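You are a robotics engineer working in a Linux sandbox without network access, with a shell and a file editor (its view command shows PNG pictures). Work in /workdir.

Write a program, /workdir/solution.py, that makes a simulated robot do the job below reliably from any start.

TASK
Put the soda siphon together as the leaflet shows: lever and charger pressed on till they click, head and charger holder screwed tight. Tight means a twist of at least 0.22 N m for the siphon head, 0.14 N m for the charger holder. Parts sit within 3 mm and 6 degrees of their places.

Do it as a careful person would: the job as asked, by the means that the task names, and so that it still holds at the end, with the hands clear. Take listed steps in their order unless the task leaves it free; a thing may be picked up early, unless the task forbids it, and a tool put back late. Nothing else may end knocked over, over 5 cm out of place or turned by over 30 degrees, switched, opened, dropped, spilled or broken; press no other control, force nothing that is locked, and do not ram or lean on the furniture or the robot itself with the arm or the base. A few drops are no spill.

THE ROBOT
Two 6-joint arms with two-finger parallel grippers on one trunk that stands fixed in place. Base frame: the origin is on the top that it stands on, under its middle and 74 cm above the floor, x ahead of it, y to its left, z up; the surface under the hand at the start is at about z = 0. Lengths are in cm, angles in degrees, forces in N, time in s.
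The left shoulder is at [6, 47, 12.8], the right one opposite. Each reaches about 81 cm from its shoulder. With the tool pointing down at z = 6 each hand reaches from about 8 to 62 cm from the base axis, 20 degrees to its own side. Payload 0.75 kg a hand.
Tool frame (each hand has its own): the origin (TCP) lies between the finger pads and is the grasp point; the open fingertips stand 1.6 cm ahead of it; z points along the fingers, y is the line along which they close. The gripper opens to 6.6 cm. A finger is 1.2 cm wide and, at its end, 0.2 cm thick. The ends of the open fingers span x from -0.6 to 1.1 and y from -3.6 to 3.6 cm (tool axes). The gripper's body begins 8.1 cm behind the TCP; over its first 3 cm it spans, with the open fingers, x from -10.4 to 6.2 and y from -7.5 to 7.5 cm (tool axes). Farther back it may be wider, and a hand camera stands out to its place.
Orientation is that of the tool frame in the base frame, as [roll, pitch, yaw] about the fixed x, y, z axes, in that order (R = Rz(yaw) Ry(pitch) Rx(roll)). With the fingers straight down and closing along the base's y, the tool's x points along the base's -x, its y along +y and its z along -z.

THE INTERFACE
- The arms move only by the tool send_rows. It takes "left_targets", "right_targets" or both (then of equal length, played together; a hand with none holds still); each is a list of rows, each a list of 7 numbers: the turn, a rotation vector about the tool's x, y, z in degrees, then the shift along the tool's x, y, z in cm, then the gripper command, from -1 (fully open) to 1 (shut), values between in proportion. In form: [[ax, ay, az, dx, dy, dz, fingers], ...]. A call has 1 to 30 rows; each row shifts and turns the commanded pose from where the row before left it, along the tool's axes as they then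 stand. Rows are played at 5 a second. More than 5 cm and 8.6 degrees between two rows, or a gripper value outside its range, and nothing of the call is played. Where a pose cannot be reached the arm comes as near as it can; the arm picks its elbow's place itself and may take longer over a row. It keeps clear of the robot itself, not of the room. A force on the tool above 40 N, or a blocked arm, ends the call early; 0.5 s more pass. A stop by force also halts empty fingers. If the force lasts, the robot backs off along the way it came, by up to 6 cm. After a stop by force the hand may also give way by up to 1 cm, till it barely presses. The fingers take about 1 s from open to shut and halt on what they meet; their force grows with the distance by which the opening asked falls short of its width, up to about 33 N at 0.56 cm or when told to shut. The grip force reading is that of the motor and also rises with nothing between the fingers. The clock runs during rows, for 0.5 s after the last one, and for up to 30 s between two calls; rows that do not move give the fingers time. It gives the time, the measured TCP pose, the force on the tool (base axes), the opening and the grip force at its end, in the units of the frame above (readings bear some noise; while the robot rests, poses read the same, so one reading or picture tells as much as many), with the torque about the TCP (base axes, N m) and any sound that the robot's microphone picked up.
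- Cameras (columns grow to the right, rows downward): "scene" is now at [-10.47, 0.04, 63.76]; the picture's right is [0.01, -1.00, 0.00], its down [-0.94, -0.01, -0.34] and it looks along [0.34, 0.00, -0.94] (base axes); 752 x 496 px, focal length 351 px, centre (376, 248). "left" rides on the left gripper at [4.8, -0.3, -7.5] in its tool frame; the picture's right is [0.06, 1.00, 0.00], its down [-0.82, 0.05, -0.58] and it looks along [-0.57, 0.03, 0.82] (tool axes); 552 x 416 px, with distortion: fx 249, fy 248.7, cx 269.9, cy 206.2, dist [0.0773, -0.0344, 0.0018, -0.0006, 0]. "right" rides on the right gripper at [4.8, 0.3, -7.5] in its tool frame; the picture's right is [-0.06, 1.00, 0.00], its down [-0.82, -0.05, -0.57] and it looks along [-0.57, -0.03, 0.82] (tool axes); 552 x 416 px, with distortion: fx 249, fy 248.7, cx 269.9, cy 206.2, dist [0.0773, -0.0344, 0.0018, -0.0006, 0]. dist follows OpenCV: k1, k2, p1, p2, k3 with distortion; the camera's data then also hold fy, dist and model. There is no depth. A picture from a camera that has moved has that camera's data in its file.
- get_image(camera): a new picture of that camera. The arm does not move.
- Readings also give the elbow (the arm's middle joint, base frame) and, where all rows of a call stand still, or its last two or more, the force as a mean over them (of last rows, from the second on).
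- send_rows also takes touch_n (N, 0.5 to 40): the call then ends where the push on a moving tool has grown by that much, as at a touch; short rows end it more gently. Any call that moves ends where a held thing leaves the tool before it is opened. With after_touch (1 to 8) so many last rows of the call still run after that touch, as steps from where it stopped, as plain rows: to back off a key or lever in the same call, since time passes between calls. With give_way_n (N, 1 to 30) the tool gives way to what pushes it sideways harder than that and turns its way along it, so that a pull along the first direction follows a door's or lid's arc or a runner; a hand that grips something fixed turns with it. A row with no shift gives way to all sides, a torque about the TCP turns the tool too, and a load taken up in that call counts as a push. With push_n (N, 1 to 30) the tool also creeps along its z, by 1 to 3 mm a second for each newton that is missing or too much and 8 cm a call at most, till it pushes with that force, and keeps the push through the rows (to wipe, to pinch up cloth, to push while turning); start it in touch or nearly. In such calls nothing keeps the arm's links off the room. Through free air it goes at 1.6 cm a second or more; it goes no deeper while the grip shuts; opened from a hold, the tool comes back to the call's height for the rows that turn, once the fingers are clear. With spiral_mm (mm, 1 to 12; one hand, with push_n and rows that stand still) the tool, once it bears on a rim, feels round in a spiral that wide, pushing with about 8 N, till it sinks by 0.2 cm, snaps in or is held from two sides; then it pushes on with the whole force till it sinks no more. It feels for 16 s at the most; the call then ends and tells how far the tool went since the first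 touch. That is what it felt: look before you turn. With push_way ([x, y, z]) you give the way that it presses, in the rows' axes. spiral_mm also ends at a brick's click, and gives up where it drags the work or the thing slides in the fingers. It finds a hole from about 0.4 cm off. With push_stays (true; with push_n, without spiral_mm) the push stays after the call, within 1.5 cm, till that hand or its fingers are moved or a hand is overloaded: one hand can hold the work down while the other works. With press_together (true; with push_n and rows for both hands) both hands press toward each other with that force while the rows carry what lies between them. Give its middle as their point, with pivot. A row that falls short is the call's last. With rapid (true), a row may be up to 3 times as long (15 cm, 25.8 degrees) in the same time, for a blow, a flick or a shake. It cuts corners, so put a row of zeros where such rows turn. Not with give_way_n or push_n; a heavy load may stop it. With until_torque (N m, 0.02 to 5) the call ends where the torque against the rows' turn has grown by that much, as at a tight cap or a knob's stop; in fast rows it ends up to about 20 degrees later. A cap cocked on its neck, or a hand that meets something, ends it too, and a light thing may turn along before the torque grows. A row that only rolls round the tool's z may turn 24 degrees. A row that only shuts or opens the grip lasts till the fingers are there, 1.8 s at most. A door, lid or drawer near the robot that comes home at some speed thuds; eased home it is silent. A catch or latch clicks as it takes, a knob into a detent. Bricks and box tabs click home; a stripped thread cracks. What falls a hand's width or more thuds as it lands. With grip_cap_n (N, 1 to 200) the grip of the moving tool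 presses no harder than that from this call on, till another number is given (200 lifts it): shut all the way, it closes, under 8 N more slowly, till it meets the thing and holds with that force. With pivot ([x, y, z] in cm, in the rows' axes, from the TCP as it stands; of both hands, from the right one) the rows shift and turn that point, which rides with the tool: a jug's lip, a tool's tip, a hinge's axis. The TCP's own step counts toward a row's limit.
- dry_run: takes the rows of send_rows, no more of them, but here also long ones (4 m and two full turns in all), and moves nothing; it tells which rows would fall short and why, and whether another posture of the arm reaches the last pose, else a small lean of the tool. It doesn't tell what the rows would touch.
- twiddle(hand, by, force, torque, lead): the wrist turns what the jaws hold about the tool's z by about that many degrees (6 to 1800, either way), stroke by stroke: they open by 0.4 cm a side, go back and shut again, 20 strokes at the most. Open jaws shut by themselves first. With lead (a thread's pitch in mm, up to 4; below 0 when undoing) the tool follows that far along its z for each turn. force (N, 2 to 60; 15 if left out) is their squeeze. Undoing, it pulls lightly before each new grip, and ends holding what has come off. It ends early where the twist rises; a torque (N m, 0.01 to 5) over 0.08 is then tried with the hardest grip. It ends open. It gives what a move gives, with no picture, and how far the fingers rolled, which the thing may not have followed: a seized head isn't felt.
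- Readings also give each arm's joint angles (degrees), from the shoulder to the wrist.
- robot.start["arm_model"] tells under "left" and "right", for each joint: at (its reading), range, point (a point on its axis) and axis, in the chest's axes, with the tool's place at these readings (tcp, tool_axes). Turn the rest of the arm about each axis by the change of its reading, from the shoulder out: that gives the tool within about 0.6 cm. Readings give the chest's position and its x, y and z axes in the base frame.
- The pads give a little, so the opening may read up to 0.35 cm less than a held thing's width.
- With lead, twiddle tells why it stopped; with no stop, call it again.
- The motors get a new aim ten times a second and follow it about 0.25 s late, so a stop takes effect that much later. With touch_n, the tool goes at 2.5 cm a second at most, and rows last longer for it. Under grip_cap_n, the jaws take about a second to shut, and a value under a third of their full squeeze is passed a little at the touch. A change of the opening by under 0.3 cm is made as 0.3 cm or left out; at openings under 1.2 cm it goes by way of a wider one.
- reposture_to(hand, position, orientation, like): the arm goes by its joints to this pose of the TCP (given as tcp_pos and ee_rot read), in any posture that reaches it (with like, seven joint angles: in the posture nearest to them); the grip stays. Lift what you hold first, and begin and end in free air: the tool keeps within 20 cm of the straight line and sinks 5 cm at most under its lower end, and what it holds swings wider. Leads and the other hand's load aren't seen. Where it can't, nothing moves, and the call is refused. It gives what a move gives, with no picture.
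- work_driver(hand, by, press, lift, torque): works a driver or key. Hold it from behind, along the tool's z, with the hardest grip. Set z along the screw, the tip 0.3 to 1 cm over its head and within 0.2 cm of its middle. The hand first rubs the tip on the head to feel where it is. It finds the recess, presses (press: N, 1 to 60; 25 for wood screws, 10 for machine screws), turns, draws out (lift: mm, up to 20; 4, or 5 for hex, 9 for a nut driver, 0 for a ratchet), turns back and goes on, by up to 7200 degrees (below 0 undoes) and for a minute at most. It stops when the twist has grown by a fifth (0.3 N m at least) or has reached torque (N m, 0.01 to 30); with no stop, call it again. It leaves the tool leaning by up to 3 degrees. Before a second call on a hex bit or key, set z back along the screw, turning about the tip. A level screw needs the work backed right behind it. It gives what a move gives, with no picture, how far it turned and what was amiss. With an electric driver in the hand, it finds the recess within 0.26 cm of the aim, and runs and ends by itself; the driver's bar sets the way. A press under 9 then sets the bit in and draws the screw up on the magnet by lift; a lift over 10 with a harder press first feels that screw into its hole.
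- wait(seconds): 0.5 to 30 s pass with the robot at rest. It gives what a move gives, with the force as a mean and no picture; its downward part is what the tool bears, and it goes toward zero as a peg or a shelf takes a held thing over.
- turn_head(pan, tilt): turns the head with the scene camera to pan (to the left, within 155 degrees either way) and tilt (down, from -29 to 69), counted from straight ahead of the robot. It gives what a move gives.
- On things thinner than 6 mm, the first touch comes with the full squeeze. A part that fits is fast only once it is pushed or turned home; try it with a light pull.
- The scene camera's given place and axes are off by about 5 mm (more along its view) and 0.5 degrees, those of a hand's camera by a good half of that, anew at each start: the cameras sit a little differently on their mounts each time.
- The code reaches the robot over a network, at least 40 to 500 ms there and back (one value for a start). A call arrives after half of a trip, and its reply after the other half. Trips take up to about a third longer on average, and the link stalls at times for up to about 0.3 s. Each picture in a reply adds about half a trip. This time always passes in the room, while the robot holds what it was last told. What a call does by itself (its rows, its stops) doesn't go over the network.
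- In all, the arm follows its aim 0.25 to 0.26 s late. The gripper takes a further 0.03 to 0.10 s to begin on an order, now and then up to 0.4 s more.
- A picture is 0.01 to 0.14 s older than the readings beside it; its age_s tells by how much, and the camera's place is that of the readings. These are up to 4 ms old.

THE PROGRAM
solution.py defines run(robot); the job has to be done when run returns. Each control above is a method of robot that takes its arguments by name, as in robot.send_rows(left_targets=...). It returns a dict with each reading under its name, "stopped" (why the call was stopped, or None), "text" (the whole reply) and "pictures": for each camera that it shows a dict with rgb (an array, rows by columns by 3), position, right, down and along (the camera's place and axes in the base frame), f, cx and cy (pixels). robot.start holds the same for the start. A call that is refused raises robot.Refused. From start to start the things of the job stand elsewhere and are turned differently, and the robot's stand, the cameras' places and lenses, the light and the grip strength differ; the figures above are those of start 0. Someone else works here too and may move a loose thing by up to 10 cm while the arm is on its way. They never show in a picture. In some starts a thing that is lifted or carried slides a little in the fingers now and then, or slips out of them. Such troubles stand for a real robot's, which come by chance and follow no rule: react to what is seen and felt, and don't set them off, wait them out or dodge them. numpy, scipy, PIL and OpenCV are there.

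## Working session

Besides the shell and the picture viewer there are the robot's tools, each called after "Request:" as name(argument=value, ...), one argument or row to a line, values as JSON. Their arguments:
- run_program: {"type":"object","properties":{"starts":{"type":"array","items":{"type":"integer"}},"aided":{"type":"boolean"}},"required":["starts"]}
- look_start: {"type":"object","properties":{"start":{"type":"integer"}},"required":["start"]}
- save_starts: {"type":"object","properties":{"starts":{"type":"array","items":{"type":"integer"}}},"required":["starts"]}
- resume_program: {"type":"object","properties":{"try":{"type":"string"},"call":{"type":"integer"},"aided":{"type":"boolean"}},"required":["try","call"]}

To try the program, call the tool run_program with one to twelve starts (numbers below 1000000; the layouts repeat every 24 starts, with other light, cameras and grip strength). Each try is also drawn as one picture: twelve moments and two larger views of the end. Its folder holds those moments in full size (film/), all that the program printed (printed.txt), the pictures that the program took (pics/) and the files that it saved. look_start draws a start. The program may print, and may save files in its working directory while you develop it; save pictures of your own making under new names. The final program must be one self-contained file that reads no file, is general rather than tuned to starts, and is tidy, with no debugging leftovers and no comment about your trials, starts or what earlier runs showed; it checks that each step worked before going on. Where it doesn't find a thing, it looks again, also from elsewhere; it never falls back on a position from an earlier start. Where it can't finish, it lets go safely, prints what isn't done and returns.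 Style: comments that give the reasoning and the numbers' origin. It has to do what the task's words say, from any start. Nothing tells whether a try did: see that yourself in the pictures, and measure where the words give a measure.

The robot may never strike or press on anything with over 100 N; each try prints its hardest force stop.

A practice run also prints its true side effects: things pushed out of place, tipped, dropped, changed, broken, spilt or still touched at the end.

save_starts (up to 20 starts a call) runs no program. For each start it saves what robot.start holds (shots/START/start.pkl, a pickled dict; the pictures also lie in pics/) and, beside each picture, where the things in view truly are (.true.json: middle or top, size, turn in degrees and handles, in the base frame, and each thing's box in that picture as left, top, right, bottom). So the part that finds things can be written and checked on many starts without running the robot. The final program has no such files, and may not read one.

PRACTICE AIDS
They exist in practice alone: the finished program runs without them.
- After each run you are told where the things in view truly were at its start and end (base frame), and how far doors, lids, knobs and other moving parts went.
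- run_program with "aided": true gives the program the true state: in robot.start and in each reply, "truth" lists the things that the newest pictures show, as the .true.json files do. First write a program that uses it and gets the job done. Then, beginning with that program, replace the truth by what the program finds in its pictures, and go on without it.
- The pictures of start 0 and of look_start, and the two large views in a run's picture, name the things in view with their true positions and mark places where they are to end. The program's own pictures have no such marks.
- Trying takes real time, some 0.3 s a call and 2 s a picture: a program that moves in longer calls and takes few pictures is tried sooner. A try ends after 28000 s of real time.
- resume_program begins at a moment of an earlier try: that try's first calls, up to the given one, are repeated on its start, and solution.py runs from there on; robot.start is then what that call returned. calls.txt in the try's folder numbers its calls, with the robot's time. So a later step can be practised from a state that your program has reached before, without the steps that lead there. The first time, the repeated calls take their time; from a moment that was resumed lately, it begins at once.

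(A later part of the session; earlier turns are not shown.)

```bash
cd /workdir && cat src/e_arm.py
```

```text
# ---------------------------------------------------------------- arms

OPEN = 6.6
PACE = np.array([0.2, 0.2, 0.15, 0.13, 0.13, 0.13])   # about how many rows a degree of each joint takes
COMPLIANCE = np.array([0.44, 0.43, 0.26, 0.6, 0.6, 4.0])   # degrees that a command leads for 1 N m read, as measured
LOADED = 0.62   # beyond its friction, a joint needs only this share of that lead

# What makes an arm's true pose differ from its reading, and the spread of each: zero of the six joints, shift and
# turn of the camera on its mount, give of the joints under the arm's weight, shift and tilt of the shoulder.
ZERO, MOUNT, GIVE, FOOT = (slice(k, k + 6) for k in range(0, 24, 6))
SPREAD = np.r_[1, 0.5, 0.5, 3, 2, 3, [0.3] * 6, 0.01, 0.05, 0.1, 0.4, 0.4, 0.01, [0.2] * 3, 0.4, 0.4, 0.01]


class Setback(Exception):
    """A step did not go as planned, and may be tried again."""


def eased(count):
    t = np.arange(1, count + 1) / count
    return t - 0.6 * np.sin(2 * np.pi * t) / (2 * np.pi)


def between(a, b, t):
    """Joint angles on the way from a to b. Where the wrist stretches, its two rolls share an axis and the arm
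    could not tell them apart, so they stand still there."""
    fine = np.linspace(0, 1, 60)
    free = np.cumsum(abs(a[4] + fine * (b[4] - a[4])) > 12) + 1e-6 * fine
    roll = np.interp(t, fine, (free - free[0]) / (free[-1] - free[0]))
    return a + np.stack([t, t, t, roll, t, roll], -1) * (b - a)


def in_range(q):
    """Clear of the joints' limits, of the stretched elbow and of the stretched wrist."""
    inside = (q > LOW + (5, 5, 26, 8, 4, 6)) & (q < HIGH - (5, 4, 8, 8, 6, 6))
    return inside.all(-1) & (abs(q[..., 4]) > 18)


class Arm:
    """Joint angles are always as read; poses are always true, as far as the calibration knows."""

    def __init__(self, robot, hand):
        self.robot, self.hand, self.other = robot, hand, None
        self.errors = np.zeros(24)
        self.opening, self.load = OPEN, None     # load: name of the held part, and its pose in the tool's frame
        self.read(robot.start)
        self.mount = inv(forward(self.q, hand)) @ given_pose(robot.start["pictures"][hand])
        self.aim, self.readings = self.felt_aim(), 1   # the command, and from how many readings that is known
        self.random = np.random.default_rng(0)

    # ---- where it is

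    def read(self, reply):
        axes = Rotation.from_euler("xyz", reply[self.hand + "_ee_rot"], degrees=True).as_matrix()
        self.q = refine(np.delete(reply[self.hand + "_joint angles"], 2),
                        pose(reply[self.hand + "_tcp_pos"], axes), self.hand)
        self.reply, self.width = reply, reply[self.hand + "_gripper_width"]

    def foot(self):
        place = pose(shoulder(self.hand))
        return nudge(place, self.errors[FOOT]) @ inv(place)

    def links(self, q):
        q = q + self.errors[ZERO]
        return self.foot() @ chain(q + self.errors[GIVE] * gravity(q, self.hand), self.hand)

    def camera(self, q):
        return self.links(q)[..., 6, :, :] @ nudge(self.mount, self.errors[MOUNT])

    @property
    def tool(self):
        return self.links(self.q)[6]

    def joints(self, T, bend=None):
        q = backward(inv(self.foot()) @ T, self.hand, np.sign(self.q[4]) if bend is None else bend)
        return q - self.errors[GIVE] * gravity(q, self.hand) - self.errors[ZERO]

    def spheres(self, q=None):
        """The arm without its fingers, as balls in the base frame."""
        links = self.links(self.q if q is None else q)
        return np.concatenate([np.c_[apply(links[k], b[:, :3]), b[:, 3]]
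                               for k, b in ((6, HAND), (2, FOREARM), (1, UPPER_ARM))])

    def finger_spheres(self):
        local = finger_balls(self.width)
        return np.c_[apply(self.tool, local[:, :3]), local[:, 3]][local[:, 3] > 0.3]

    def clearance(self, q, things, opening=None, load=(), near=(), floor=0.0):
        """Room around the arm at joint angles q (n, 6). The load, which is the held part unless given, is meant to
        come close to the things named in near; it and the fingers may do so with the table if that is named."""
        links = self.links(q)
        fingers = finger_balls(max(self.width, self.opening) if opening is None else opening)
        rigid = np.r_[fingers, HAND]
        centres = np.concatenate([apply(links[:, k], b[:, :3]) for k, b in ((6, rigid), (2, FOREARM), (1, UPPER_ARM))], 1)
        radii = np.r_[rigid[:, 3], FOREARM[:, 3], UPPER_ARM[:, 3]]
        a, b, c = len(fingers), len(rigid), len(rigid) + len(FOREARM)
        low = 2.0 * ("table" in near)
        others = np.r_[self.other.spheres(), self.other.finger_spheres()]

        def apart(p, r, p2, r2):
            square = (p ** 2).sum(-1)[..., None] + (p2 ** 2).sum(-1)[..., None, :] - 2 * p @ np.swapaxes(p2, -1, -2)
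            return (np.sqrt(np.maximum(square, 0)) - r2).min(-1) - r

        room = [distance([s for thing in things.items() for s in placed(*thing)], centres) - radii,
                centres[:, :c, 2] - floor + low * (np.arange(c) < a) - radii[:c],
                distance(STAND, centres[:, :c]) - radii[:c],
                apart(centres, radii, others[:, :3], others[:, 3]),
                apart(centres[:, :b], radii[:b], centres[:, c:], radii[c:]) + 0.5,
                apart(centres[:, a:b - 3], radii[a:b - 3], centres[:, b:c], radii[b:c]) + 2.5]
        load = self.load if load == () else load
        if load:
            points = apply(links[:, 6] @ load[1], HULL[load[0]])
            solids = STAND + [s for thing in things.items() if thing[0] not in near for s in placed(*thing)]
            room += [distance(solids, points) - 0.1, points[..., 2] - floor + low,
                     apart(points, 0, others[:, :3], others[:, 3]), apart(points, 0, centres[:, c:], radii[c:])]
        return np.concatenate(room, 1).min(1)

    # ---- how it moves

    def lag(self, q, slack=0):
        """How far each joint's command must lie beyond q: by its sag under the arm's weight, and by the share slack
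        (-1 to 1) of its friction's dead band. Both were measured by moving the joints to and fro."""
        load = gravity(q, self.hand)
        sag = (0, -0.2, 0.1, 0, -0.05, 0) - load * (0, 0.177, 0.11, 0.8, 0.43, 0)
        return sag + slack * ((0.12, 0.47, 0.4, 0.08, 0.19, 0.17) + abs(load) * (0, 0.098, 0, 0, 0, 0))

    def effort(self):
        """The torque that each joint's motor works against, friction and all. The force is given for the wrist."""
        axes, links = lever_arms(self.q, self.hand)
        force = self.reply.get(self.hand + "_mean force", self.reply[self.hand + "_force"])
        return np.cross(axes, links[4, :3, 3] - links[:6, :3, 3]) @ force / 100 + axes @ self.reply[self.hand + "_torque"]

    def strain(self):
        """That effort as a lead of the command, and the most that friction alone accounts for."""
        return (0, 0.3, 0, 0, 0, 0) - COMPLIANCE * self.effort(), self.lag(self.q, 1) - self.lag(self.q)

    def felt_aim(self):
        """The arm does not tell its command, but the motors' effort shows how far off that lies."""
        lead, band = self.strain()
        return self.q + self.lag(self.q) + LOADED * lead + (1 - LOADED) * np.clip(lead, -1.3 * band, 1.3 * band)

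    def bearing(self, way):
        """With how many N the tool pushes along way at least: what shoulder or elbow do beyond their friction."""
        levers, (lead, band) = way @ np.degrees(jacobian(self.q, self.hand)[:3]) / 100, self.strain()
        return ((lead * np.sign(levers) - band) / COMPLIANCE / np.maximum(abs(levers), 0.2))[1:3].max()

    def rows(self, aims, longest=(8.5, 4.9)):
        out = []
        for a, b in zip([self.aim] + list(aims), aims):
            for count in range(1, 30):
                T = forward(np.linspace(a, b, count + 1), self.hand)
                steps = inv(T[:-1]) @ T[1:]
                rows = np.c_[rotvec(steps[:, :3, :3]), steps[:, :3, 3], [1 - 2 * self.opening / OPEN] * count]
                if norm(rows[:, :3], axis=1).max() < longest[0] and norm(rows[:, 3:6], axis=1).max() < longest[1]:
                    break
            out += rows.tolist()
        return out

    def play(self, aims, hold=2, free=False, **options):
        """Send the arm through these commands, and give it hold rows to come to rest. In free air (free), the
        running mean that tells where its command lies gets one more value; a stop begins that mean anew."""
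        rows = self.rows(list(aims) + [aims[-1]] * hold)
        self.aim = aims[-1]
        for k in range(0, len(rows), 30):
            reply = self.robot.send_rows(**{self.hand + "_targets": rows[k:k + 30]}, **options)
            self.read(reply)
            self.other.read(reply)
            if reply["stopped"]:
                self.aim, self.readings = self.felt_aim(), 1
                if not set(options) & {"until_torque", "touch_n"}:
                    raise Setback(f"the {self.hand} arm was stopped: {reply['stopped']}")
                return
        if free:
            self.readings = min(self.readings + 1, 5)
            self.aim = self.aim + (self.felt_aim() - self.aim) / self.readings

    def follow(self, path, **options):
        """Move through these joint angles, a row each, with the commands led by the joints' lag."""
        aims, last, sag = [], self.q, self.lag(self.q)
        slack = np.clip((self.aim - last - sag) / (self.lag(last, 1) - sag), -1, 1)
        for q in path:
            slack, last = np.clip(slack + (q - last) / 0.15, -1, 1), q
            aims.append(q + self.lag(q, slack))
        self.play(aims, **options)

    def pushing(self, force):
        """The command at which the tool pushes with this force (N, base axes) where it now is."""
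        lead = LOADED * COMPLIANCE * (force @ np.degrees(jacobian(self.q, self.hand)[:3])) / 100
        return self.q + lead + self.lag(self.q, np.clip(lead / 0.2, -1, 1))

    def push(self, force, rows=1, **options):
        self.play(np.linspace(self.aim, self.pushing(force), rows + 1)[1:], **options)

    def line(self, a, b, count):
        """Joint angles along the straight line between two poses."""
        step, t = gap(a, b), eased(count)[:, None]
        return self.joints(pose(a[:3, 3] + t * step[:3], rot(t * step[3:]) @ a[:3, :3]))

    def slide(self, T, pace=1.2, **options):
        """Straight to the pose T, by about pace (cm) a row."""
        step = gap(self.tool, T)
        path = self.line(self.tool, T, int(max(norm(step[:3]) / pace, norm(step[3:]) / 5)) + 1)
        if not ((path > LOW) & (path < HIGH)).all() or abs(path[0] - self.q).max() > 25:
            raise Setback(f"the {self.hand} arm cannot reach along that line")
        self.follow(path, **options)

    def creep(self, T, way, point=(0, 0, 0), step=0.25, force=4.0):
        """Go on along way, in which the arm has just moved, until this point of the tool is where it is at pose T, or
        something holds it back with this force; tell how far is left. The command's turn is coarse (some 0.4 degrees), so
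        only its place is changed, by small steps, each of which also takes back what the last one strayed."""
        point, behind = np.array(point, float), 0.0
        miss = apply(T, point) - apply(self.tool, point)
        while miss @ way > 0.07 and behind < (0.3 if self.bearing(way) > force else 2.0):
            ahead = min(miss @ way, step)
            shift = ahead * way + np.clip(0.8 * (miss - (miss @ way) * way), -0.2, 0.2)
            # The base joint moves the tool sideways alone, so its dead band has to be crossed on purpose.
            swing = jacobian(self.q, self.hand)[:3, 0]
            turn_ = shift @ swing / (swing @ swing)
            if abs(turn_) > 0.04:
                shift += swing * np.clip(0.1 * np.sign(turn_) - (self.aim - self.q)[0], *sorted((0, 0.2 * np.sign(turn_))))
            self.play([backward(pose(shift) @ forward(self.aim, self.hand), self.hand, np.sign(self.aim[4]))])
            before, miss = miss, apply(T, point) - apply(self.tool, point)
            behind = max(0.0, behind + max(ahead, 0.15) - (before - miss) @ way - 0.08)
            note("   creep", miss, behind, gap(self.tool, T)[3:], self.bearing(way))
        return miss @ way

    def approach(self, T, way, last=0.5, **options):
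        """Along way to the pose T: quickly, then the last stretch (cm) with care."""
        self.slide(pose(-last * way) @ T, 0.8)
        return self.creep(T, way, **options)

    def route(self, goal, things, margin=2.0, **options):
        """Corners of a free way to the goal: the shortest through random postures, its legs checked as needed."""
        ends = np.array([self.q, goal])
        least = self.clearance(ends, things, **options)

        def free(a, b):
            q = between(a, b, np.linspace(0, 1, int(2.5 * norm((b - a) * PACE)) + 3))
            # Near its two ends the way may be as tight as the ends themselves.
            allowed = (least - 0.15 + 0.5 * np.maximum(norm((q[:, None] - ends) * PACE, axis=2) - 0.5, 0)).min(1)
            return (self.clearance(q, things, **options) > np.minimum(allowed, margin)).all()

        if free(*ends):
            return ends
        for wide in (0.5, 1.0, 1.6):
            nodes = ends[0] + self.random.random((300, 1)) * (ends[1] - ends[0])
            nodes += self.random.normal(size=(300, 6)) * (20, 18, 22, 25, 25, 50) * wide * self.random.random((300, 1))
            nodes = nodes[in_range(nodes)]
            nodes = np.r_[ends, nodes[self.clearance(nodes, things, **options) > margin + 0.5][:120]]
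            cost, good = norm((nodes[:, None] - nodes) * PACE, axis=2) + 2, set()
            for _ in range(250):
                before = dijkstra(cost, indices=1, return_predecessors=True)[1]
                if before[0] < 0:
                    break
                way = [0]
                while way[-1] != 1:
                    way.append(before[way[-1]])
                for i, j in zip(way, way[1:]):
                    if (i, j) not in good and not free(nodes[i], nodes[j]):
                        cost[i, j] = cost[j, i] = 0
                        break
                    good.add((i, j))
                else:
                    return nodes[way]
        raise Setback(f"the {self.hand} arm finds no free way")

    def travel(self, goal, things, **options):
        corners, path = self.route(goal, things, **options), []
        for a, b in zip(corners, corners[1:]):
            T = forward(between(a, b, np.linspace(0, 1, 21)), self.hand)
            steps = inv(T[:-1]) @ T[1:]
            count = 20 * max(norm(steps[:, :3, 3], axis=1).max() / 2.8, norm(rotvec(steps[:, :3, :3]), axis=1).max() / 5.3)
            path += [*between(a, b, eased(int(count) + 2)), b]
        self.follow(path, free=True)

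    def grip(self, opening, **options):
        self.opening = opening
        self.play([self.aim], hold=3, **options)
```

```bash
cd /workdir && cat src/f_view.py src/g_find.py
```

```text
# ---------------------------------------------------------------- pictures

def ramp(value, zero, one):
    return np.clip((value - zero) / (one - zero), 0, 1)


def sample(image, pixels):
    pixels = pixels.astype(np.float32)
    flat = pixels.reshape(-1, 2)
    flat = np.r_[flat, np.zeros((-len(flat) % 256, 2), np.float32)].reshape(-1, 256, 2)
    if not flat.size:
        return np.zeros(pixels.shape[:-1] + image.shape[2:], np.float32)
    out = cv2.remap(image, flat, None, cv2.INTER_LINEAR, borderMode=cv2.BORDER_REPLICATE)
    return out.reshape((-1,) + image.shape[2:])[:pixels.size // 2].reshape(pixels.shape[:-1] + image.shape[2:])


def given_pose(picture):
    axes = Rotation.from_matrix(np.array([picture["right"], picture["down"], picture["along"]]).T)
    return pose(picture["position"], axes.as_matrix())


class View:
    """A picture with its lens, its place (camera), and what of the robot was in the way when it was taken."""

    def __init__(self, picture, arms=(), arm=None):
        self.rgb, self.given, self.arm = picture["rgb"], given_pose(picture), arm
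        self.camera = self.given
        self.focal = np.array([picture["f"], picture.get("fy", picture["f"])])
        self.centre = np.array([picture["cx"], picture["cy"]]) - 0.5   # counted from the first pixel's middle
        self.lens = np.array(picture.get("dist", np.zeros(5)), float)
        self.tool = self.fingers = self.wood = None
        self.maps, self.held = {}, []   # held: shape and pose of a part in the fingers, which hides what is behind it
        if arm:
            # The camera's given place is a fresh reading of the arm.
            self.q = arm.q = refine(arm.q, self.camera @ inv(arm.mount), arm.hand)
            self.fingers = Shape(*(finger_shape(arm.width, side, 0.12) for side in (1, -1)), grain=9)
            self.locate()
        self.spheres = np.concatenate([np.zeros((0, 4))] + [a.spheres()[len(HAND) * (a is arm):] for a in arms]
                                      + [a.finger_spheres() for a in arms if a is not arm])

    def locate(self):
        self.tool, self.camera = self.arm.links(self.q)[6], self.arm.camera(self.q)

    @property
    def eye(self):
        return self.camera[:3, 3]

    def project(self, points):
        local = (points - self.eye) @ self.camera[:3, :3]
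        x, y = np.moveaxis(local[..., :2] / np.maximum(local[..., 2:], 0.01), -1, 0)
        k1, k2, p1, p2, k3 = self.lens
        rr = np.minimum(x * x + y * y, 2.6)  # the lens model holds only inside the picture
        radial = 1 + rr * (k1 + rr * (k2 + rr * k3))
        bent = [x * radial + 2 * p1 * x * y + p2 * (rr + 2 * x * x), y * radial + p1 * (rr + 2 * y * y) + 2 * p2 * x * y]
        return np.stack(bent, -1) * self.focal + self.centre

    def bearings(self, pixels):
        """Unit rays through these pixels, in the camera's axes."""
        flat = ((pixels - self.centre) / self.focal).reshape(-1, 1, 2)
        flat = cv2.undistortPointsIter(flat, np.eye(3), self.lens, None, None, (3, 30, 1e-9)).reshape(-1, 2)
        return unit(np.c_[flat, np.ones(len(flat))])

    def sees(self, points, things=()):
        """Which points are in the picture, and hidden neither by the robot nor by things (name, pose)."""
        pixels = self.project(points)
        seen = ((pixels > 3) & (pixels < np.array(self.rgb.shape[1::-1]) - 4)).all(1)
        seen &= (points - self.eye) @ self.camera[:3, 2] > 1
        seen[seen] = ~blocked(STAND, self.spheres, self.eye, points[seen])
        screens = [(SHAPES[name], T) for name, T in things] + self.held + [(self.fingers, self.tool)] * bool(self.arm)
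        for shape, T in screens:
            local, eye = apply(inv(T), points), apply(inv(T), self.eye)
            near = seen & (norm(np.cross(unit(local - eye), shape.centre - eye), axis=1) < shape.radius)
            if near.any():
                seen[near] = ~shape.hides(eye, local[near])
        return seen

    def table_colours(self):
        """Colours from the middle of the table, which is mostly bare wood."""
        points = np.mgrid[2:23, -32:33, 0:1].reshape(3, -1).T * 1.0
        return sample(self.rgb, self.project(points[self.sees(points)]))

    def paint(self, name):
        """How much each pixel looks like this paint (0 to 1). Colours are taken as log ratios to the bare wood,
        which cancels the camera's brightness and cast: a neutral surface has warm = -0.28 and yellow = -0.44."""
        if name not in self.maps:
            r, g, b = np.log((self.rgb + np.float32(8)) / (self.wood + 8).astype(np.float32)).transpose(2, 0, 1)
            light, warm, yellow = g, r - g, g - b
            neutral = -warm - yellow
            self.maps[name] = {
                "black": lambda: np.maximum(ramp((r + g) / 2, -0.6, -1.25) * ramp(abs(warm), 0.9, 0.6),
                                            0.8 * self.paint("grey")),  # its sheen
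                "red": lambda: ramp(warm, 0.25, 0.7),
                "teal": lambda: ramp(warm, -0.4, -0.9),
                "gold": lambda: ramp(yellow - 2 * warm, 0.12, 0.5) * ramp(yellow, -0.05, 0.15) * ramp(light, -1.2, -0.6),
                "white": lambda: ramp(neutral, 0.25, 0.6) * ramp(light, -0.5, 0.0) * ramp(warm, -0.9, -0.6),
                "paper": lambda: ramp(neutral, 0.2, 0.45) * ramp(light, -0.4, 0.0),
                "pale": lambda: ramp(neutral, 0.1, 0.45) * ramp(light, -1.0, -0.5),
                "grey": lambda: ramp(neutral, 0.35, 0.8) * ramp(light, 0.15, -0.15) * ramp(light, -1.5, -1.0)
                * ramp(warm, -0.9, -0.6),
                "birch": lambda: ramp(light - warm, 0.05, 0.3) * ramp(neutral, 0.5, 0.35) * ramp(yellow, 0.35, 0.2),
                "wood": lambda: ramp(abs(warm), 0.16, 0.08) * ramp(abs(yellow - 0.08), 0.3, 0.2) * ramp(light, -0.9, -0.6),
            }[name]().astype(np.float32)
        return self.maps[name]

    def outline(self, shape, T, things=()):
        """The shape's visible edges at pose T: points, pixels, outward normals, lengths in pixels, and paints."""
        mid, run, out, inner, outer = shape.outline(apply(inv(T), self.eye))
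        flip = inner == "any"
        paints, out = np.where(flip, outer, inner), np.where(flip[:, None], -out, out)
        points = apply(T, mid)
        keep = (paints != "") & (paints != "any")
        keep[keep] = self.sees(points[keep], things)
        points, pixels = points[keep], self.project(points[keep])
        along = self.project(points + 0.1 * run[keep] @ T[:3, :3].T) - pixels
        normals = unit(along[:, ::-1] * (1, -1))
        normals *= np.sign((normals * (self.project(points + 0.02 * out[keep] @ T[:3, :3].T) - pixels)).sum(1))[:, None]
        return points, pixels, normals, np.minimum(10 * norm(along, axis=1), 6), paints[keep]

    def contrast(self, pixels, normals, paints, depth=1.5):
        """How much more of its paint lies just inside each edge than just outside (pixels: edges, ..., 2)."""
        out = np.zeros(pixels.shape[:-1])
        step = depth * normals.reshape((-1,) + (1,) * (pixels.ndim - 2) + (2,))
        for name in set(paints):
            k, image = paints == name, self.paint(name)
            out[k] = sample(image, pixels[k] - step[k]) - sample(image, pixels[k] + step[k])
        return out

    def edges(self, pixels, normals, paints, reach):
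        """Along each normal: how far off the likeliest true edge is, in pixels, and how sure that is (0 to 1)."""
        offsets = np.arange(-np.ceil(reach) - 1, np.ceil(reach) + 1.1, 0.5)
        line = pixels[:, None] + offsets[:, None] * normals[:, None]
        if "smooth" not in self.maps:
            self.maps["smooth"] = cv2.GaussianBlur(self.rgb.astype(np.float32), (0, 0), 0.6)
        colours = sample(self.maps["smooth"], line)
        slope = norm(colours[:, 2:] - colours[:, :-2], axis=2)
        before, here, after, offsets = slope[:, :-2], slope[:, 1:-1], slope[:, 2:], offsets[2:-2]
        sure = ramp(self.contrast(line[:, 2:-2], normals, paints), 0.03, 0.4) * ramp(here, 2, 9)
        merit = sure * np.sqrt(here) * (here >= before) * (here > after) * np.exp(-(offsets / reach) ** 2)
        i, k = np.arange(len(pixels)), merit.argmax(1)
        bulge = (before - after)[i, k] / np.minimum((before - 2 * here + after)[i, k], -1e-6)
        return offsets[k] + 0.25 * np.clip(bulge, -1, 1), sure[i, k] * (merit[i, k] > 0)


TRIALS = np.r_[np.zeros((1, 6)), np.random.default_rng(0).normal(size=(1500, 6))]


def fit(shape, start, views, spread_, things=(), frame=None):
    """The pose near start at which the shape's edges lie on those in the pictures, and the share that does.
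    spread_ is how far it may have shifted and turned, along and about the axes of frame."""
    frame = pose(start[:3, 3]) if frame is None else frame
    pivot, axes, spread_ = frame[:3, 3], frame[:3, :3], np.array(spread_, float)
    x, found, total = np.zeros(6), 0.0, 0.0

    def moved():
        return frame @ pose(x[:3], rot(x[3:])) @ inv(frame) @ start

    def outlines():
        """Each view's edges, and how their pixels move with x."""
        for view in views:
            points, pixels, normals, length, paints = view.outline(shape, moved(), things)
            if len(points) > 3:
                slope = np.stack([view.project(points + 0.01 * a) - pixels for a in np.eye(3)], -1) * 100
                lever = (points - pivot - axes @ x[:3])[:, None]
                flow = np.concatenate([slope @ axes, np.radians(np.cross(lever, slope) @ axes)], -1)
                yield view, pixels, normals, length, paints, flow

    for scale in (1, 0.3):  # first by trial, since the nearest edge need not be the right one
        steps = (scale * spread_ * TRIALS).astype(np.float32)
        merit = -0.5 * (((x + steps) / spread_) ** 2).sum(1)
        for view, pixels, normals, length, paints, flow in outlines():
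            k = slice(None, None, len(pixels) // 50 + 1)
            tried = pixels[k, None] + steps @ flow[k].transpose(0, 2, 1)
            merit += 0.6 * k.step * length[k] @ view.contrast(tried, normals[k], paints[k], 1 + scale)
        x = x + steps[merit.argmax()]
    for span in (4, 2.5, 1.5, 1.5):
        H, pull, found, total = np.diag(spread_ ** -2), -x / spread_ ** 2, 0.0, 0.0
        for view, pixels, normals, length, paints, flow in outlines():
            off, sure = view.edges(pixels, normals, paints, span)
            J = np.einsum("ni,nij->nj", normals, flow)
            weight = length * sure / (1 + (2 * off / span) ** 2) / span ** 2
            H += J.T @ (J * weight[:, None])
            pull += J.T @ (weight * off)
            found += (length * sure * ramp(abs(off), 1.6, 0.6)).sum()
            total += length.sum()
        x = x + np.linalg.solve(H, pull)
    return moved(), found / (total + 15)


def on_leaflet(across, up):
    return np.array([(x, 0.5 * s, 0.866 * s) for x in across for s in up])


def find_leaflet(view):
    """The leaflet's pose: the one that covers the most paper and has bare wood before it and on both sides."""
    zones = [(on_leaflet(np.linspace(-20, 20, 9), (1, 4, 9, 16)), 2), (on_leaflet((-22.5, -24), (0, 3, 6, 9)), -1),
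             (on_leaflet((22.5, 24), (0, 3, 6, 9)), -1), (on_leaflet(np.linspace(-21, 21, 12), (-1, -2)) * (1, 2, 0), -1)]
    paper = cv2.blur(view.paint("paper") - view.paint("wood"), (5, 5))

    def merit(grid):
        T, total = pose(grid * (1, 1, 0), spin(Z, grid[:, 2])), 0
        for points, weight in zones:
            pixels = view.project(apply(T, points))
            total += weight * (sample(paper, pixels) * ((pixels > 0) & (pixels < paper.shape[::-1])).all(-1)).mean(1)
        return total

    grid = np.mgrid[-40:51:2, -40:41:2, -180:180:6].reshape(3, -1).T * 1.0
    grid = grid[(spin(Z, grid[:, 2])[:, :2, 1] * grid[:, :2]).sum(1) > 4]  # it faces the robot
    for step in (0.7, 0.25):
        grid = grid[merit(grid).argmax()] + np.mgrid[-4:5, -4:5, -4:5].reshape(3, -1).T * (step, step, 2.5 * step)
    x, y, yaw = grid[merit(grid).argmax()]
    return fit(SHAPES["leaflet"], pose((x, y, 0), rot(yaw * Z)), [view], (1, 1, 0.01, 0.1, 0.1, 2))


# ---------------------------------------------------------------- finding parts

def ring(radius, z, x=0.0):
    return [(x + a, b, z) for a, b in hoop(radius, 4)]


def rod(a, b, count=4):
    return list(np.linspace(a, b, count))


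# Points of each part that show the same paint from whichever side it is seen.
MARKS = {
    "bottle": {"teal": ring(1.5, 3) + ring(1.5, 7) + ring(2, 12)},
    "block": {"birch": [(x, y, 3) for x in (-8.5, -3, 3, 8.5) for y in (-2.6, 2.6)]},
    "dip tube": {"grey": ring(0.8, 13.9), "pale": rod((0, 0, 5), (0, 0, 11))},
    "head": {"gold": ring(0.75, 4.6, SOCKET), "white": ring(1, 4.5), "black": [(0, -3, 3.45), (0, -4.2, 3.3), (0, -5, 2.1)]},
    "holder": {"black": ring(0.8, 0.8) + ring(0.8, 3.5) + ring(0.8, 6.2)},
    "charger": {"gold": rod((0, 0, 0.4), (0, 0, 1.5), 2) + ring(0.5, 3) + ring(0.5, 5.8)},
    "lever": {"black": ring(0.5, 0.8) + rod((0.4, 1.5, 1.35), (0.4, 4.8, 0.4), 3) + rod((-0.4, 1.5, 1.35), (-0.4, 4.8, 0.4), 3)},
    "neck tube": {"white": ring(1.1, 4.8), "pale": ring(0.6, 0.8) + ring(0.6, 2.5)},
    "gasket": {"red": ring(1, 0.6)},
}
ROUND = ("bottle", "neck tube", "dip tube", "gasket", "charger", "holder")


def resting(name, *turned):
    """The part's pose when it lies on the table, so turned, with its middle over the origin."""
    R = rot(turned or (0, 0, 0))
    return pose(-(R @ SHAPES[name].centre) * (1, 1, 0) - (SHAPES[name].quads @ R[2]).min() * Z, R)


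# How each part may lie: first as it is laid out, then as it may end up after a fall.
RESTS = {name: [resting(name)] for name in MARKS}
RESTS["dip tube"] = [pose(0.6 * Z), resting("dip tube", 0, 85.8, 0)]
RESTS["neck tube"] += [resting("neck tube", 0, 85.3, 0), resting("neck tube", 0, 180, 0)]
RESTS["charger"] = [resting("charger", 0, 90, 0)]
RESTS["holder"] = [resting("holder", 0, 90, 0), resting("holder"), resting("holder", 0, 180, 0)]


GRID = np.mgrid[-30:46:0.6, -54:54:0.6, 0:1].transpose(1, 2, 3, 0)[:, :, 0]


def agreement(views, paint, height):
    """A map of the table: the mean amount of this paint at this height, over the views that see the spot."""
    points, total, count = GRID.reshape(-1, 3) + height * Z, 0, 0.3
    for view in views:
        if round(height) not in view.maps:
            view.maps[round(height)] = view.sees(points)
        seen = view.maps[round(height)]
        total, count = total + seen * sample(view.paint(paint), view.project(points)), count + seen
    return (total / count).reshape(GRID.shape[:2])


def search(name, rest, views, things):
    """Likely poses of the part on the table: where the views agree on its paint, then where on all its marks."""
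    marks = [(paint, apply(rest, np.array(points, float)), 1 / len(MARKS[name])) for paint, points in MARKS[name].items()]
    paint, anchor = marks[0][0], marks[0][1].mean(0)
    around = np.c_[hoop(1.3, 12).clip(-1, 1) * (np.ptp(apply(rest, HULL[name]), axis=0)[:2] / 2 + 1), [anchor[2]] * 12]
    marks.append((paint, around, -1))
    grid = GRID + anchor[2] * Z
    taken = distance(STAND + [s for thing in things.items() if thing[0] not in (name, "block") for s in placed(*thing)], grid)
    votes, size = agreement(views, paint, anchor[2]), 3 if name in ("block", "bottle") else 1
    votes = cv2.GaussianBlur(votes, (0, 0), size) - cv2.GaussianBlur(votes, (0, 0), 4 * size)
    votes *= ramp(cv2.GaussianBlur(agreement(views, "wood", 0), (0, 0), 9), 0.15, 0.4) * (taken > 0.9)
    peaks = np.argwhere((votes == cv2.dilate(votes, np.ones((7, 7)))) & (votes > 0.05))
    turns = np.arange(0, 360, 360 if name in ROUND and abs(rest[2, 2]) > 0.9 else 10)
    shifts = np.mgrid[-1:1:13j, -1:1:13j, 0:1].reshape(3, -1).T * np.clip(np.ptp(marks[0][1][:, :2]) / 2, 1.2, 4)
    found = []
    for peak in peaks[np.argsort(-votes[tuple(peaks.T)])][:10]:
        spot = grid[tuple(peak)]
        T = pose((spot + shifts)[:, None], spin(Z, turns * 1.0)) @ pose(-anchor)
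        near = [view for view in views if view.sees(spot[None])[0]]
        merit = sum(weight * sample(view.paint(paint), view.project(apply(T, points))).mean(-1)
                    for view in near for paint, points, weight in marks) / (len(near) + 0.3)
        if near:
            # The marks hardly tell a part's two ends apart, so the best of the opposite turns is tried too.
            first = merit.max(0).argmax()
            for k in {first, np.where(abs(wrap(turns - turns[first])) > 120, merit.max(0), -1).argmax()}:
                found.append((merit[:, k].max(), T[merit[:, k].argmax(), k] @ rest))
    return [T for merit, T in sorted(found, key=lambda pair: -pair[0])[:5] if merit > 0.2]


def ribs_first(T, views):
    """Whether the holder's ribs are at the end where pose T has its opening. They run on past its middle, so the
    stripes there are those of the ribbed end."""
    around, z = np.meshgrid(np.radians(np.arange(0, 360, 7.5)), np.r_[1.7:2.4:6j, 3.2:3.8:6j, 4.6:5.3:6j])
    normals = np.stack([np.cos(around), np.sin(around), 0 * z], -1)
    points, unlike = apply(T, 1.33 * normals + z[..., None] * Z), np.zeros(2)
    for view in views:
        facing = (normals @ T[:3, :3].T * unit(view.eye - points)).sum(-1) > 0.6
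        seen = (facing & view.sees(points.reshape(-1, 3)).reshape(z.shape)).all(0)
        grey = np.log(sample(view.rgb, view.project(points)).mean(-1) + 10).reshape(3, 6, -1).mean(1)
        stripes = np.roll(grey, 1, 1) - np.roll(grey, -1, 1)
        unlike += (abs(stripes[::2] - stripes[1]) * seen).sum(1) / norm(view.eye - T[:3, 3]) ** 2
    return unlike[0] < unlike[1]


def on_table(name, T, views, things, shift=0.5):
    """Fit a part that stands or lies on the table."""
    middle = apply(T, SHAPES[name].centre)
    spins = name not in ROUND or abs(T[2, 2]) < 0.9
    views = sorted((view for view in views if view.sees(apply(T, HULL[name])).mean() > 0.3),
                   key=lambda view: norm(view.eye - middle))[:6]
    others = [thing for thing in things.items() if thing[0] != name]
    return fit(SHAPES[name], T, views, (shift, shift, 0.1, 0.01, 0.01, 6 if spins else 0.01), others, pose(middle))


def find(name, views, things):
    best = None, 0.0
    for rest in RESTS[name]:
        for T in search(name, rest, views, things):
            T, share = on_table(name, T, views, things)
            if share > best[1] and distance(STAND, apply(T, HULL[name])).min() > -0.5:
                best = T, share
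        if best[1] > 0.45:
            break
    if name == "holder" and best[1] and abs(best[0][2, 2]) < 0.5 and ribs_first(best[0], views):
        best = on_table(name, best[0] @ pose(7 * Z, rot(180 * X)), views, things, 0.2)
    return best
```

```bash
cd /workdir && cat src/h_calib.py src/i_grasp.py src/j_cell.py
```

```text
# ---------------------------------------------------------------- calibration

def features(view):
    """Corner-like spots of the picture, away from the fingers: their rays and their (root) SIFT descriptions."""
    grey = cv2.cvtColor(view.rgb, cv2.COLOR_RGB2GRAY)
    spots, looks = cv2.SIFT_create(2000, contrastThreshold=0.012, enable_precise_upscale=True).detectAndCompute(grey, None)
    rays = view.bearings(np.array([spot.pt for spot in spots]))
    keep = np.ones(len(rays), bool)
    if view.arm:
        local = inv(view.tool) @ view.camera
        keep = ~view.fingers.hides(local[:3, 3], apply(local, 40 * rays))
    return rays[keep], np.sqrt(looks / (looks.sum(1, keepdims=True) + 1e-6))[keep]


class Calibration:
    """Finds the errors of both arms and of the head's camera from the pictures alone. The two rays to one spot in
    two pictures must meet, and the parts must stand on the table. x holds the errors, then the parts' steps."""

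    def __init__(self, arms, views):
        self.arms, self.views, self.outlines = arms, views, []
        found, pairs = [features(view) for view in views], []
        for i, (rays, looks) in enumerate(found):
            for j, (rays2, looks2) in enumerate(found[:i]):
                if norm(views[i].eye - views[j].eye) > 4:
                    alike = looks @ looks2.T
                    k, best = np.arange(len(alike)), alike.argmax(1)
                    mutual, first = alike.argmax(0)[best] == k, alike[k, best]
                    alike[k, best] = 0
                    good = mutual & (1 - first < 0.6 * (1 - alike.max(1)))
                    pairs.append((np.full(good.sum(), i), np.full(good.sum(), j), rays[good], rays2[best[good]]))
        self.pairs = list(map(np.concatenate, zip(*pairs)))
        self.stiffness = np.r_[SPREAD, SPREAD, [0.6] * 6, [2, 2, 9] * len(MARKS)] ** -2.0
        self.x = 0 * self.stiffness
        self.solve((30, 20, 10, 5, 3, 2, 1, 0.7, 0.5, 0.5, 0.5))

    def place(self, x):
        """Put the cameras where x has them."""
        self.arms[0].errors, self.arms[1].errors, self.head = x[:24], x[24:48], x[48:54]
        for arm in self.arms:
            own = [view for view in self.views if view.arm is arm]
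            for view, camera in zip(own, arm.camera(np.array([view.q for view in own]))):
                view.camera = camera
        for view in self.views:
            view.camera = view.camera if view.arm else nudge(view.given, self.head)

    def misses(self, x):
        """In pixels: of the pairs of rays, then of the parts' edges."""
        self.place(x)
        cameras, (i, j, a, b) = np.array([view.camera for view in self.views]), self.pairs
        u, w = np.einsum("nij,nj->ni", cameras[i, :3, :3], a), np.einsum("nij,nj->ni", cameras[j, :3, :3], b)
        base = cameras[i, :3, 3] - cameras[j, :3, 3]
        across = np.cross(base, u)
        out = [250 * (across * w).sum(1) / np.hypot(norm(across, axis=1), norm(np.cross(base, w), axis=1))]
        for view, k, points, pivot, pixels, normals in self.outlines:
            dx, dy, yaw = x[54:].reshape(-1, 3)[k]
            moved = points + (dx, dy, 0) + np.radians(yaw) * np.cross(Z, points - pivot)
            out.append(((view.project(moved) - pixels) * normals).sum(1))
        return np.concatenate(out)

    def solve(self, widths):
        for pixels in widths:  # false matches drop out as this shrinks
            miss = self.misses(self.x)
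            J = np.array([(self.misses(self.x + 1e-4 * d) - miss) / 1e-4 for d in np.eye(len(self.x))]).T
            weight = 0.3 / (pixels * (1 + (miss / pixels / 1.5) ** 2)) ** 2
            self.x = self.x - np.linalg.solve(J.T @ (J * weight[:, None]) + np.diag(self.stiffness),
                                              J.T @ (weight * miss) + self.stiffness * self.x)
        self.place(self.x)
        for view in self.views:
            if view.arm:
                view.locate()

    def ground(self, things):
        """Add the outlines of these parts; each is first slid to where it fits best in its own picture."""
        self.outlines, self.x[54:] = [], 0
        shifts = np.mgrid[-8:9, -8:9].reshape(2, -1).T
        for k, name in enumerate(MARKS):
            for view in self.views if name in things else ():
                points, pixels, normals, length, paints = view.outline(
                    SHAPES[name], things[name], [thing for thing in things.items() if thing[0] != name])
                if length.sum() > 40:
                    pixels = pixels + shifts[(length @ view.contrast(pixels[:, None] + shifts, normals, paints)).argmax()]
                    off, sure = view.edges(pixels, normals, paints, 1.5)
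                    keep = np.nonzero(sure > 0.6)[0]
                    if len(keep) > 0.45 * len(sure):
                        keep = keep[::len(keep) // 16 + 1]
                        drop = RESTS[name][0][2, 3] - things[name][2, 3]
                        self.outlines.append((view, k, points[keep] + drop * Z, things[name][:3, 3],
                                              (pixels + off[:, None] * normals)[keep], normals[keep]))
        self.solve((6, 3, 1.5, 0.8, 0.5, 0.5))


# ---------------------------------------------------------------- grasps

# Where the pads take each part (in its frame), how far the tips reach past that point, the lowest they may go, the
# width there, and the squeeze (N). The tubes and the gasket are light and may give, so they are held gently.
Grip = namedtuple("Grip", "point depth floor width force")
GRIPS = {
    "bottle": Grip((0, 0, 14.5), 0.7, 13.6, 2.82, 200),
    "neck tube": Grip((0, 0, 4.7), 0.5, 0, 2.8, 12),
    "dip tube": Grip((0, 0, 14.7), 0.8, 13.95, 0.96, 20),
    "gasket": Grip((0, 0, 0.45), 0.5, 0, 2.68, 8),
    "head": Grip((-0.14, 0.14, 2.2), 0.4, 0, 4.1, 200),   # a little away from both the socket and the spout
    "lever": Grip((0, 0, 0.8), 0.8, 0, 1.57, 200),
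    "charger": Grip((0, 0, 3.5), 0.8, 0, 1.76, 200),
    "holder": Grip((0, 0, 4.6), 0.9, 0, 2.68, 200),
}
BACK = 5.5   # from this far back along the fingers, the hand camera has a good view of what is to be taken


def spins(T, step=15):
    return T @ pose(R=spin(Z, np.arange(0.0, 360, step)))


def grasps(name, T):
    """Tool poses that take the part at T with the fingers closing level, at all tilts."""
    grip, upright = GRIPS[name], abs(T[2, 2]) > 0.7
    way = {"head": (-1, 1, 0), "lever": Y}.get(name, Z)
    ways = np.arange(0, 360, 15) if name in ROUND and upright else heading(T[:3, :3] @ way) + np.array([0, 180])
    azimuth, tilt = np.reshape(np.meshgrid(ways, np.arange(-60, 61, 7.5)), (2, -1))
    point, floor = apply(T, np.array(grip.point)), T[2, 3] + grip.floor if T[2, 2] > 0.7 else 0
    room = point[2] - floor - 0.13 - 0.5 * abs(np.sin(np.radians(tilt)))   # a tilted tip dips its corner
    depth = np.minimum(grip.depth, room / np.cos(np.radians(tilt)))
    tools = pose(point, aimed(azimuth, tilt)) @ pose((depth - TIP)[:, None] * Z - PAD_X * X)
    return tools[depth > 0.08]


def tilt_of(tools):
    """Positive with the camera underneath."""
    return np.degrees(np.arctan2(-tools[..., 2, 0], -tools[..., 2, 2]))


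def postures(arm, ways, things, least=0.35, **options):
    """For each way (a few tool poses on a straight line): the joint angles at its start and a cost, which is
    infinite unless all of it is in reach and free. Cheap means: much room, and the joints far from their ends."""
    starts, costs = np.zeros((len(ways), 6)), np.full(len(ways), np.inf)
    for bend in (1, -1):
        q = arm.joints(ways, bend)
        k = np.nonzero(in_range(q).all(1) & (np.ptp(q, axis=1).max(1) < 60))[0]
        if len(k):
            q = q[k]
            room = arm.clearance(q.reshape(-1, 6), things, **options).reshape(len(k), -1).min(1)
            cost = 1 / np.clip(room, 0.05, 3) + (ramp(q[..., 2], 55, 28) + 2 * ramp(abs(q[..., 4]), 45, 18) + ramp(q[..., 4], 105, 120)
                                                 + abs(q[..., 3]) / 150 + ramp(abs(q[..., 5]), 120, 170)).max(1) + 0.5 * (bend < 0)
            better = (room > least) & (cost < costs[k])
            starts[k[better]], costs[k[better]] = q[better, 0], cost[better]
    return starts, costs


def from_behind(tools, back=BACK):
    return tools[:, None] @ pose(np.outer((-back, -back / 2, 0), Z))


def from_above(tools, high, low=0.0):
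    return pose(np.outer((high, (high + low) / 2, low), Z)) @ tools[:, None]


def without(things, *names):
    return {name: T for name, T in things.items() if name not in names}


# ---------------------------------------------------------------- the workplace

# Where the left hand looks from at the start (the right one mirrors it): x, y, z, azimuth, tilt, roll. The poses turn
# every joint, for the calibration, and their pictures cover the table on that side.
SURVEY = ((17, 9, 23, 60, 0, 0), (-6, 24, 23, 0, 0, 0), (8, 24, 25, -15, 35, 0), (12, 28, 24, 0, 0, 0),
          (19, 9, 23, -40, 0, 0), (15, 15, 24, -110, 30, -60), (-6, 20, 23, -90, 0, 0), (9, 20, 24, -135, 0, 0),
          (0, 24, 25, -110, 40, 120), (16, 13, 26, -60, 45, 180), (22, 30, 24, 175, 0, 0), (22, 26, 24, -90, 0, 0))
TALLEST = 16.5   # of the loose parts: the dip tube in its block


SURE = 0.3       # a part counts as seen when this share of its outline lies on edges; the right pose gives 0.5 to 0.9


class Cell:
    """The two arms, the cameras, and what is known of the things on the table."""

    def __init__(self, robot):
        self.robot = robot
        self.arms = left, right = Arm(robot, "left"), Arm(robot, "right")
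        left.other, right.other = right, left
        self.things, self.wood, self.head_error = {}, {}, np.zeros(6)
        self.fitted = []   # the parts that are on the bottle

    def look(self, arm=None):
        """A new view from this arm's camera, or from the head's."""
        camera = arm.hand if arm else "scene"
        view = View(self.robot.get_image(camera=camera)["pictures"][camera], self.arms, arm)
        view.wood = self.wood.get(camera)
        view.camera = view.camera if arm else nudge(view.given, self.head_error)
        return view

    def park(self, arm, **options):
        side = SIDE[arm.hand]
        q = arm.joints(pose((27, 44 * side, 29), aimed(-20 * side, 0)), 1)
        if abs(q - arm.q).max() > 3:
            arm.travel(q, self.things, **options)

    def tour(self, arm):
        side, views = SIDE[arm.hand], []
        for x, y, z, azimuth, tilt, roll in SURVEY:
            q = arm.joints(pose((x, side * y, z), aimed(side * azimuth, tilt, side * roll)), 1)
            if in_range(q) and arm.clearance(q[None], self.things, floor=TALLEST)[0] > 2:
                arm.travel(q, self.things, floor=TALLEST)
                views.append(self.look(arm))
        self.park(arm, floor=TALLEST)
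        return views

    def survey(self):
        self.robot.turn_head(pan=0, tilt=69)
        scene = self.look()
        scene.wood = self.wood["scene"] = np.median(scene.table_colours(), 0)
        self.things["leaflet"], share = find_leaflet(scene)
        self.park(self.arms[1], floor=TALLEST)
        views = []
        for arm in self.arms:
            own = self.tour(arm)
            self.wood[arm.hand] = np.median(np.concatenate([view.table_colours() for view in own]), 0)
            for view in own:
                view.wood = self.wood[arm.hand]
            views += own
        views.append(self.look())
        calibration = Calibration(self.arms, views)
        for name in MARKS:
            self.relocate(name, views)
        calibration.ground(self.things)
        self.head_error = calibration.head
        self.things["leaflet"], share = find_leaflet(views[-1])
        for name in MARKS:
            if not self.confirm(name, views):
                self.relocate(name, views)
        self.wooden = cv2.blur(agreement(views, "wood", 0), (9, 9))

    def update(self, name, T):
        """Take note of a part's pose. The bottle and the parts on it move as one."""
        if name in self.things and name in self.fitted + ["bottle"]:
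            step = T @ inv(self.things[name])
            self.things.update({part: step @ self.things[part] for part in self.fitted + ["bottle"]})
        self.things[name] = T

    def confirm(self, name, views, shift=0.4):
        """Whether the part is seen about where it is thought to be; if so, its pose is made more exact."""
        T, share = on_table(name, self.things[name], views, self.things, shift) if name in self.things else (None, 0)
        note("confirm", name, share, T is not None and gap(self.things[name], T))
        if share > SURE:
            self.update(name, T)
        return share > SURE

    def relocate(self, name, views):
        T, share = find(name, views, self.things)
        note("find", name, share, T is not None and T[:3, 3])
        if share > SURE:
            self.update(name, T)
        return share > SURE
```

```bash
cd /workdir && cat src/k_hand.py src/l_job.py
```

```text
# ---------------------------------------------------------------- taking and putting

def opening_for(name):
    return min(GRIPS[name].width + 1.6, OPEN)


class Handler(Cell):
    def places(self, arm, name, load, goals, rise):
        """Joint angles and costs for bringing the part, held like this, straight down onto each goal."""
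        return postures(arm, from_above(goals @ inv(load), rise, 0.7), without(self.things, name), 0.2,
                        opening=GRIPS[name].width + 0.8, load=(name, load), near=["table", "bottle"] + self.fitted)

    def plan(self, name, arms, goals, rise, liking):
        """The cheapest grasp that serves both to take the part and to put it on one of the goals:
        cost, arm, the part's pose in the tool's frame, joint angles before the grasp."""
        T, best = self.things[name], (np.inf, None, None, None)
        tools = grasps(name, T)
        loads = inv(tools) @ T
        for arm in arms:
            starts, costs = postures(arm, from_behind(tools), without(self.things, name),
                                     opening=opening_for(name), load=None, near=["table"])
            costs, known = costs + liking(loads), {}
            for k in np.argsort(costs):
                if costs[k] < best[0]:
                    key = tuple(loads[k, :3, 2].round(2)) if name in ROUND else k   # a round part's turn is all one
                    if key not in known:
                        known[key] = self.places(arm, name, loads[k], goals, rise)[1].min()
                    if costs[k] + known[key] < best[0]:
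                        best = costs[k] + known[key], arm, loads[k], starts[k]
        return best

    def take(self, name, arm, load, start):
        grip, views = GRIPS[name], []
        arm.opening = opening_for(name)
        arm.travel(start, self.things)
        for back in (2.2, 0.6):
            views.append(self.look(arm))
            if not self.confirm(name, views):
                raise Setback(f"the {name} is not where it was")
            arm.slide(self.things[name] @ inv(load) @ pose(-back * Z), free=True)
        arm.creep(self.things[name] @ inv(load), arm.tool[:3, 2])
        load = inv(arm.tool) @ self.things[name]
        load[1, 3] -= apply(load, np.array(grip.point))[1]   # the fingers centre it
        arm.grip(0, grip_cap_n=grip.force)
        note("grip", name, arm.width, arm.reply[arm.hand + "_grasp_force"])
        if abs(arm.width - grip.width + 0.15) > 0.4:
            raise Setback(f"the fingers missed the {name}")
        arm.load = name, load
        lifted = self.things.pop(name)
        arm.slide(pose((3.8 if name == "dip tube" else 2) * Z) @ arm.tool, 0.8)
        self.in_hand(arm, self.look(arm))

    def in_hand(self, arm, view):
        """Measure how the part sits in the fingers. It can only have slid or swung between the pads."""
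        name, load = arm.load
        frame = view.tool @ pose((PAD_X, 0, TIP - GRIPS[name].depth))
        T, share = fit(SHAPES[name], view.tool @ load, [view], (0.1, 0.04, 0.1, 0.7, 2, 0.7), frame=frame)
        note("in hand", name, share, gap(inv(frame) @ view.tool @ load, inv(frame) @ T))
        show(view, name, T)
        if share > SURE:
            arm.load = name, inv(view.tool) @ T

    def release(self, arm, spare=0.8):
        name, load = arm.load
        self.things[name], arm.load = arm.tool @ load, None
        arm.push(0 * Z, hold=0)
        arm.grip(min(GRIPS[name].width + spare, OPEN), grip_cap_n=200)

    def withdraw(self, arm, back=BACK):
        arm.slide(arm.tool @ pose(-back * Z))

    def carry(self, arm, goals, rise):
        """Bring the held part over the best of the goals, and tell which that is."""
        name, load = arm.load
        starts, costs = self.places(arm, name, load, goals, rise)
        k = (costs + 0.03 * norm((starts - arm.q) * PACE, axis=1)).argmin()
        if costs[k] == np.inf:
            raise Setback(f"the {name} cannot be put down the way it is held")
        arm.travel(starts[k], self.things)
        return goals[k]

    def put(self, arm, goals):
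        """Set the held part down on the table."""
        name, goal = arm.load[0], self.carry(arm, goals, 2.5)
        self.in_hand(arm, self.look(arm))
        arm.approach(pose(-0.1 * Z) @ goal @ inv(arm.load[1]), -Z, 0.7, force=2)
        self.release(arm, 1.6)
        self.things[name] = goal
        self.withdraw(arm)
        if not self.confirm(name, [self.look(arm)]):
            raise Setback(f"the {name} does not stand where it was put")


# ---------------------------------------------------------------- the job

# Each step: the part that it goes on, where it ends in that part's frame, and how far above that it first meets it.
Step = namedtuple("Step", "base seat entry")
STEPS = {
    "neck tube": Step("bottle", (0, 0, 10.8), 4.6),
    "dip tube": Step("neck tube", (0, 0, -8.95), 13.75),
    "gasket": Step("dip tube", (0, 0, 13.95), 1.35),
    "head": Step("gasket", (0, 0, -1.8), 3.2),
    "lever": Step("head", (0, 0, 4.6), 0.9),
    "charger": Step("head", (SOCKET, 0, 3.6), 1.1),
    "holder": Step("charger", (0, 0, 0), 6.5),
}


def leaning(best):
    """A cost for holding a part with the tool leaning otherwise than by this angle from the part's axis."""
    def cost(loads):
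        tilt = np.degrees(np.arctan2(-loads[:, 0, 2], -loads[:, 2, 2]))
        return (wrap(tilt - best) / 25) ** 2
    return cost


class Job(Handler):
    def goals(self, name):
        T = self.things[STEPS[name].base] @ pose(STEPS[name].seat)
        return T[None] if name == "lever" else spins(T)

    def line_up(self, arm, name):
        """Bring the held part just over its place, measure both, and give the part's pose when it is home."""
        step, views = STEPS[name], []
        goal = self.carry(arm, self.goals(name), step.entry + 2.5)
        home = inv(self.things[step.base]) @ goal
        for aside, high in ((2.5, 2.5), (-2.5, 2.5), (0, 1.2)):
            arm.slide(pose((step.entry + high) * Z) @ self.things[step.base] @ home @ inv(arm.load[1]) @ pose(aside * Y))
            views.append(self.look(arm))
            self.in_hand(arm, views[-1])
            views[-1].held = [(SHAPES[name], views[-1].tool @ arm.load[1])]
            T, share = fit(SHAPES[step.base], self.things[step.base], views,
                           (0.25, 0.25, 0.1, 0.01, 0.01, 0.01 if step.base in ROUND else 4),
                           list(without(self.things, step.base).items()))
            note("target", step.base, share, gap(self.things[step.base], T))
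            show(views[-1], step.base, T, list(without(self.things, step.base).items()))
            if share < SURE:
                raise Setback(f"the {step.base} is not where it was")
            self.update(step.base, T)
        return self.things[step.base] @ home

    def lower(self, arm, goal, start, end, **options):
        """Straighten the part at height start over its goal, lower it to height end, and tell where it has got to."""
        tool = goal @ inv(arm.load[1])
        arm.slide(pose(start * Z) @ tool, 0.4)
        arm.settle(pose(start * Z) @ tool, arm.load[1][:3, 3])
        note("hover", gap(goal, arm.tool @ arm.load[1]))
        arm.slide(pose(end * Z) @ tool, 0.35, learn=0, **options)
        note("down", gap(goal, arm.tool @ arm.load[1]), arm.reply["stopped"], arm.reply[arm.hand + "_force"])
        return (arm.tool @ arm.load[1] - goal)[2, 3]

    def drop_in(self, name, end):
        cost, arm, load, start = self.plan(name, self.arms, self.goals(name), STEPS[name].entry + 2.5, leaning(0))
        note("plan", name, cost, arm.hand, start, load[:3, 2])
        self.park(arm.other)
        self.take(name, arm, load, start)
        goal = self.line_up(arm, name)
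        self.lower(arm, goal, STEPS[name].entry + 0.4, end)
        show(self.look(arm), name, arm.tool @ arm.load[1])
        self.release(arm)
        self.things[name] = goal
        self.fitted.append(name)
        self.withdraw(arm, 4)
        view = self.look(arm)
        self.confirm(name, [view])
        show(view, name, self.things[name], list(without(self.things, name).items()))

    def move_bottle(self, spot):
        goals = spins(pose(spot))
        cost, arm, load, start = self.plan("bottle", self.arms, goals, 2.5, leaning(0))
        note("plan", cost, arm.hand, start)
        self.take("bottle", arm, load, start)
        self.put(arm, goals)
```

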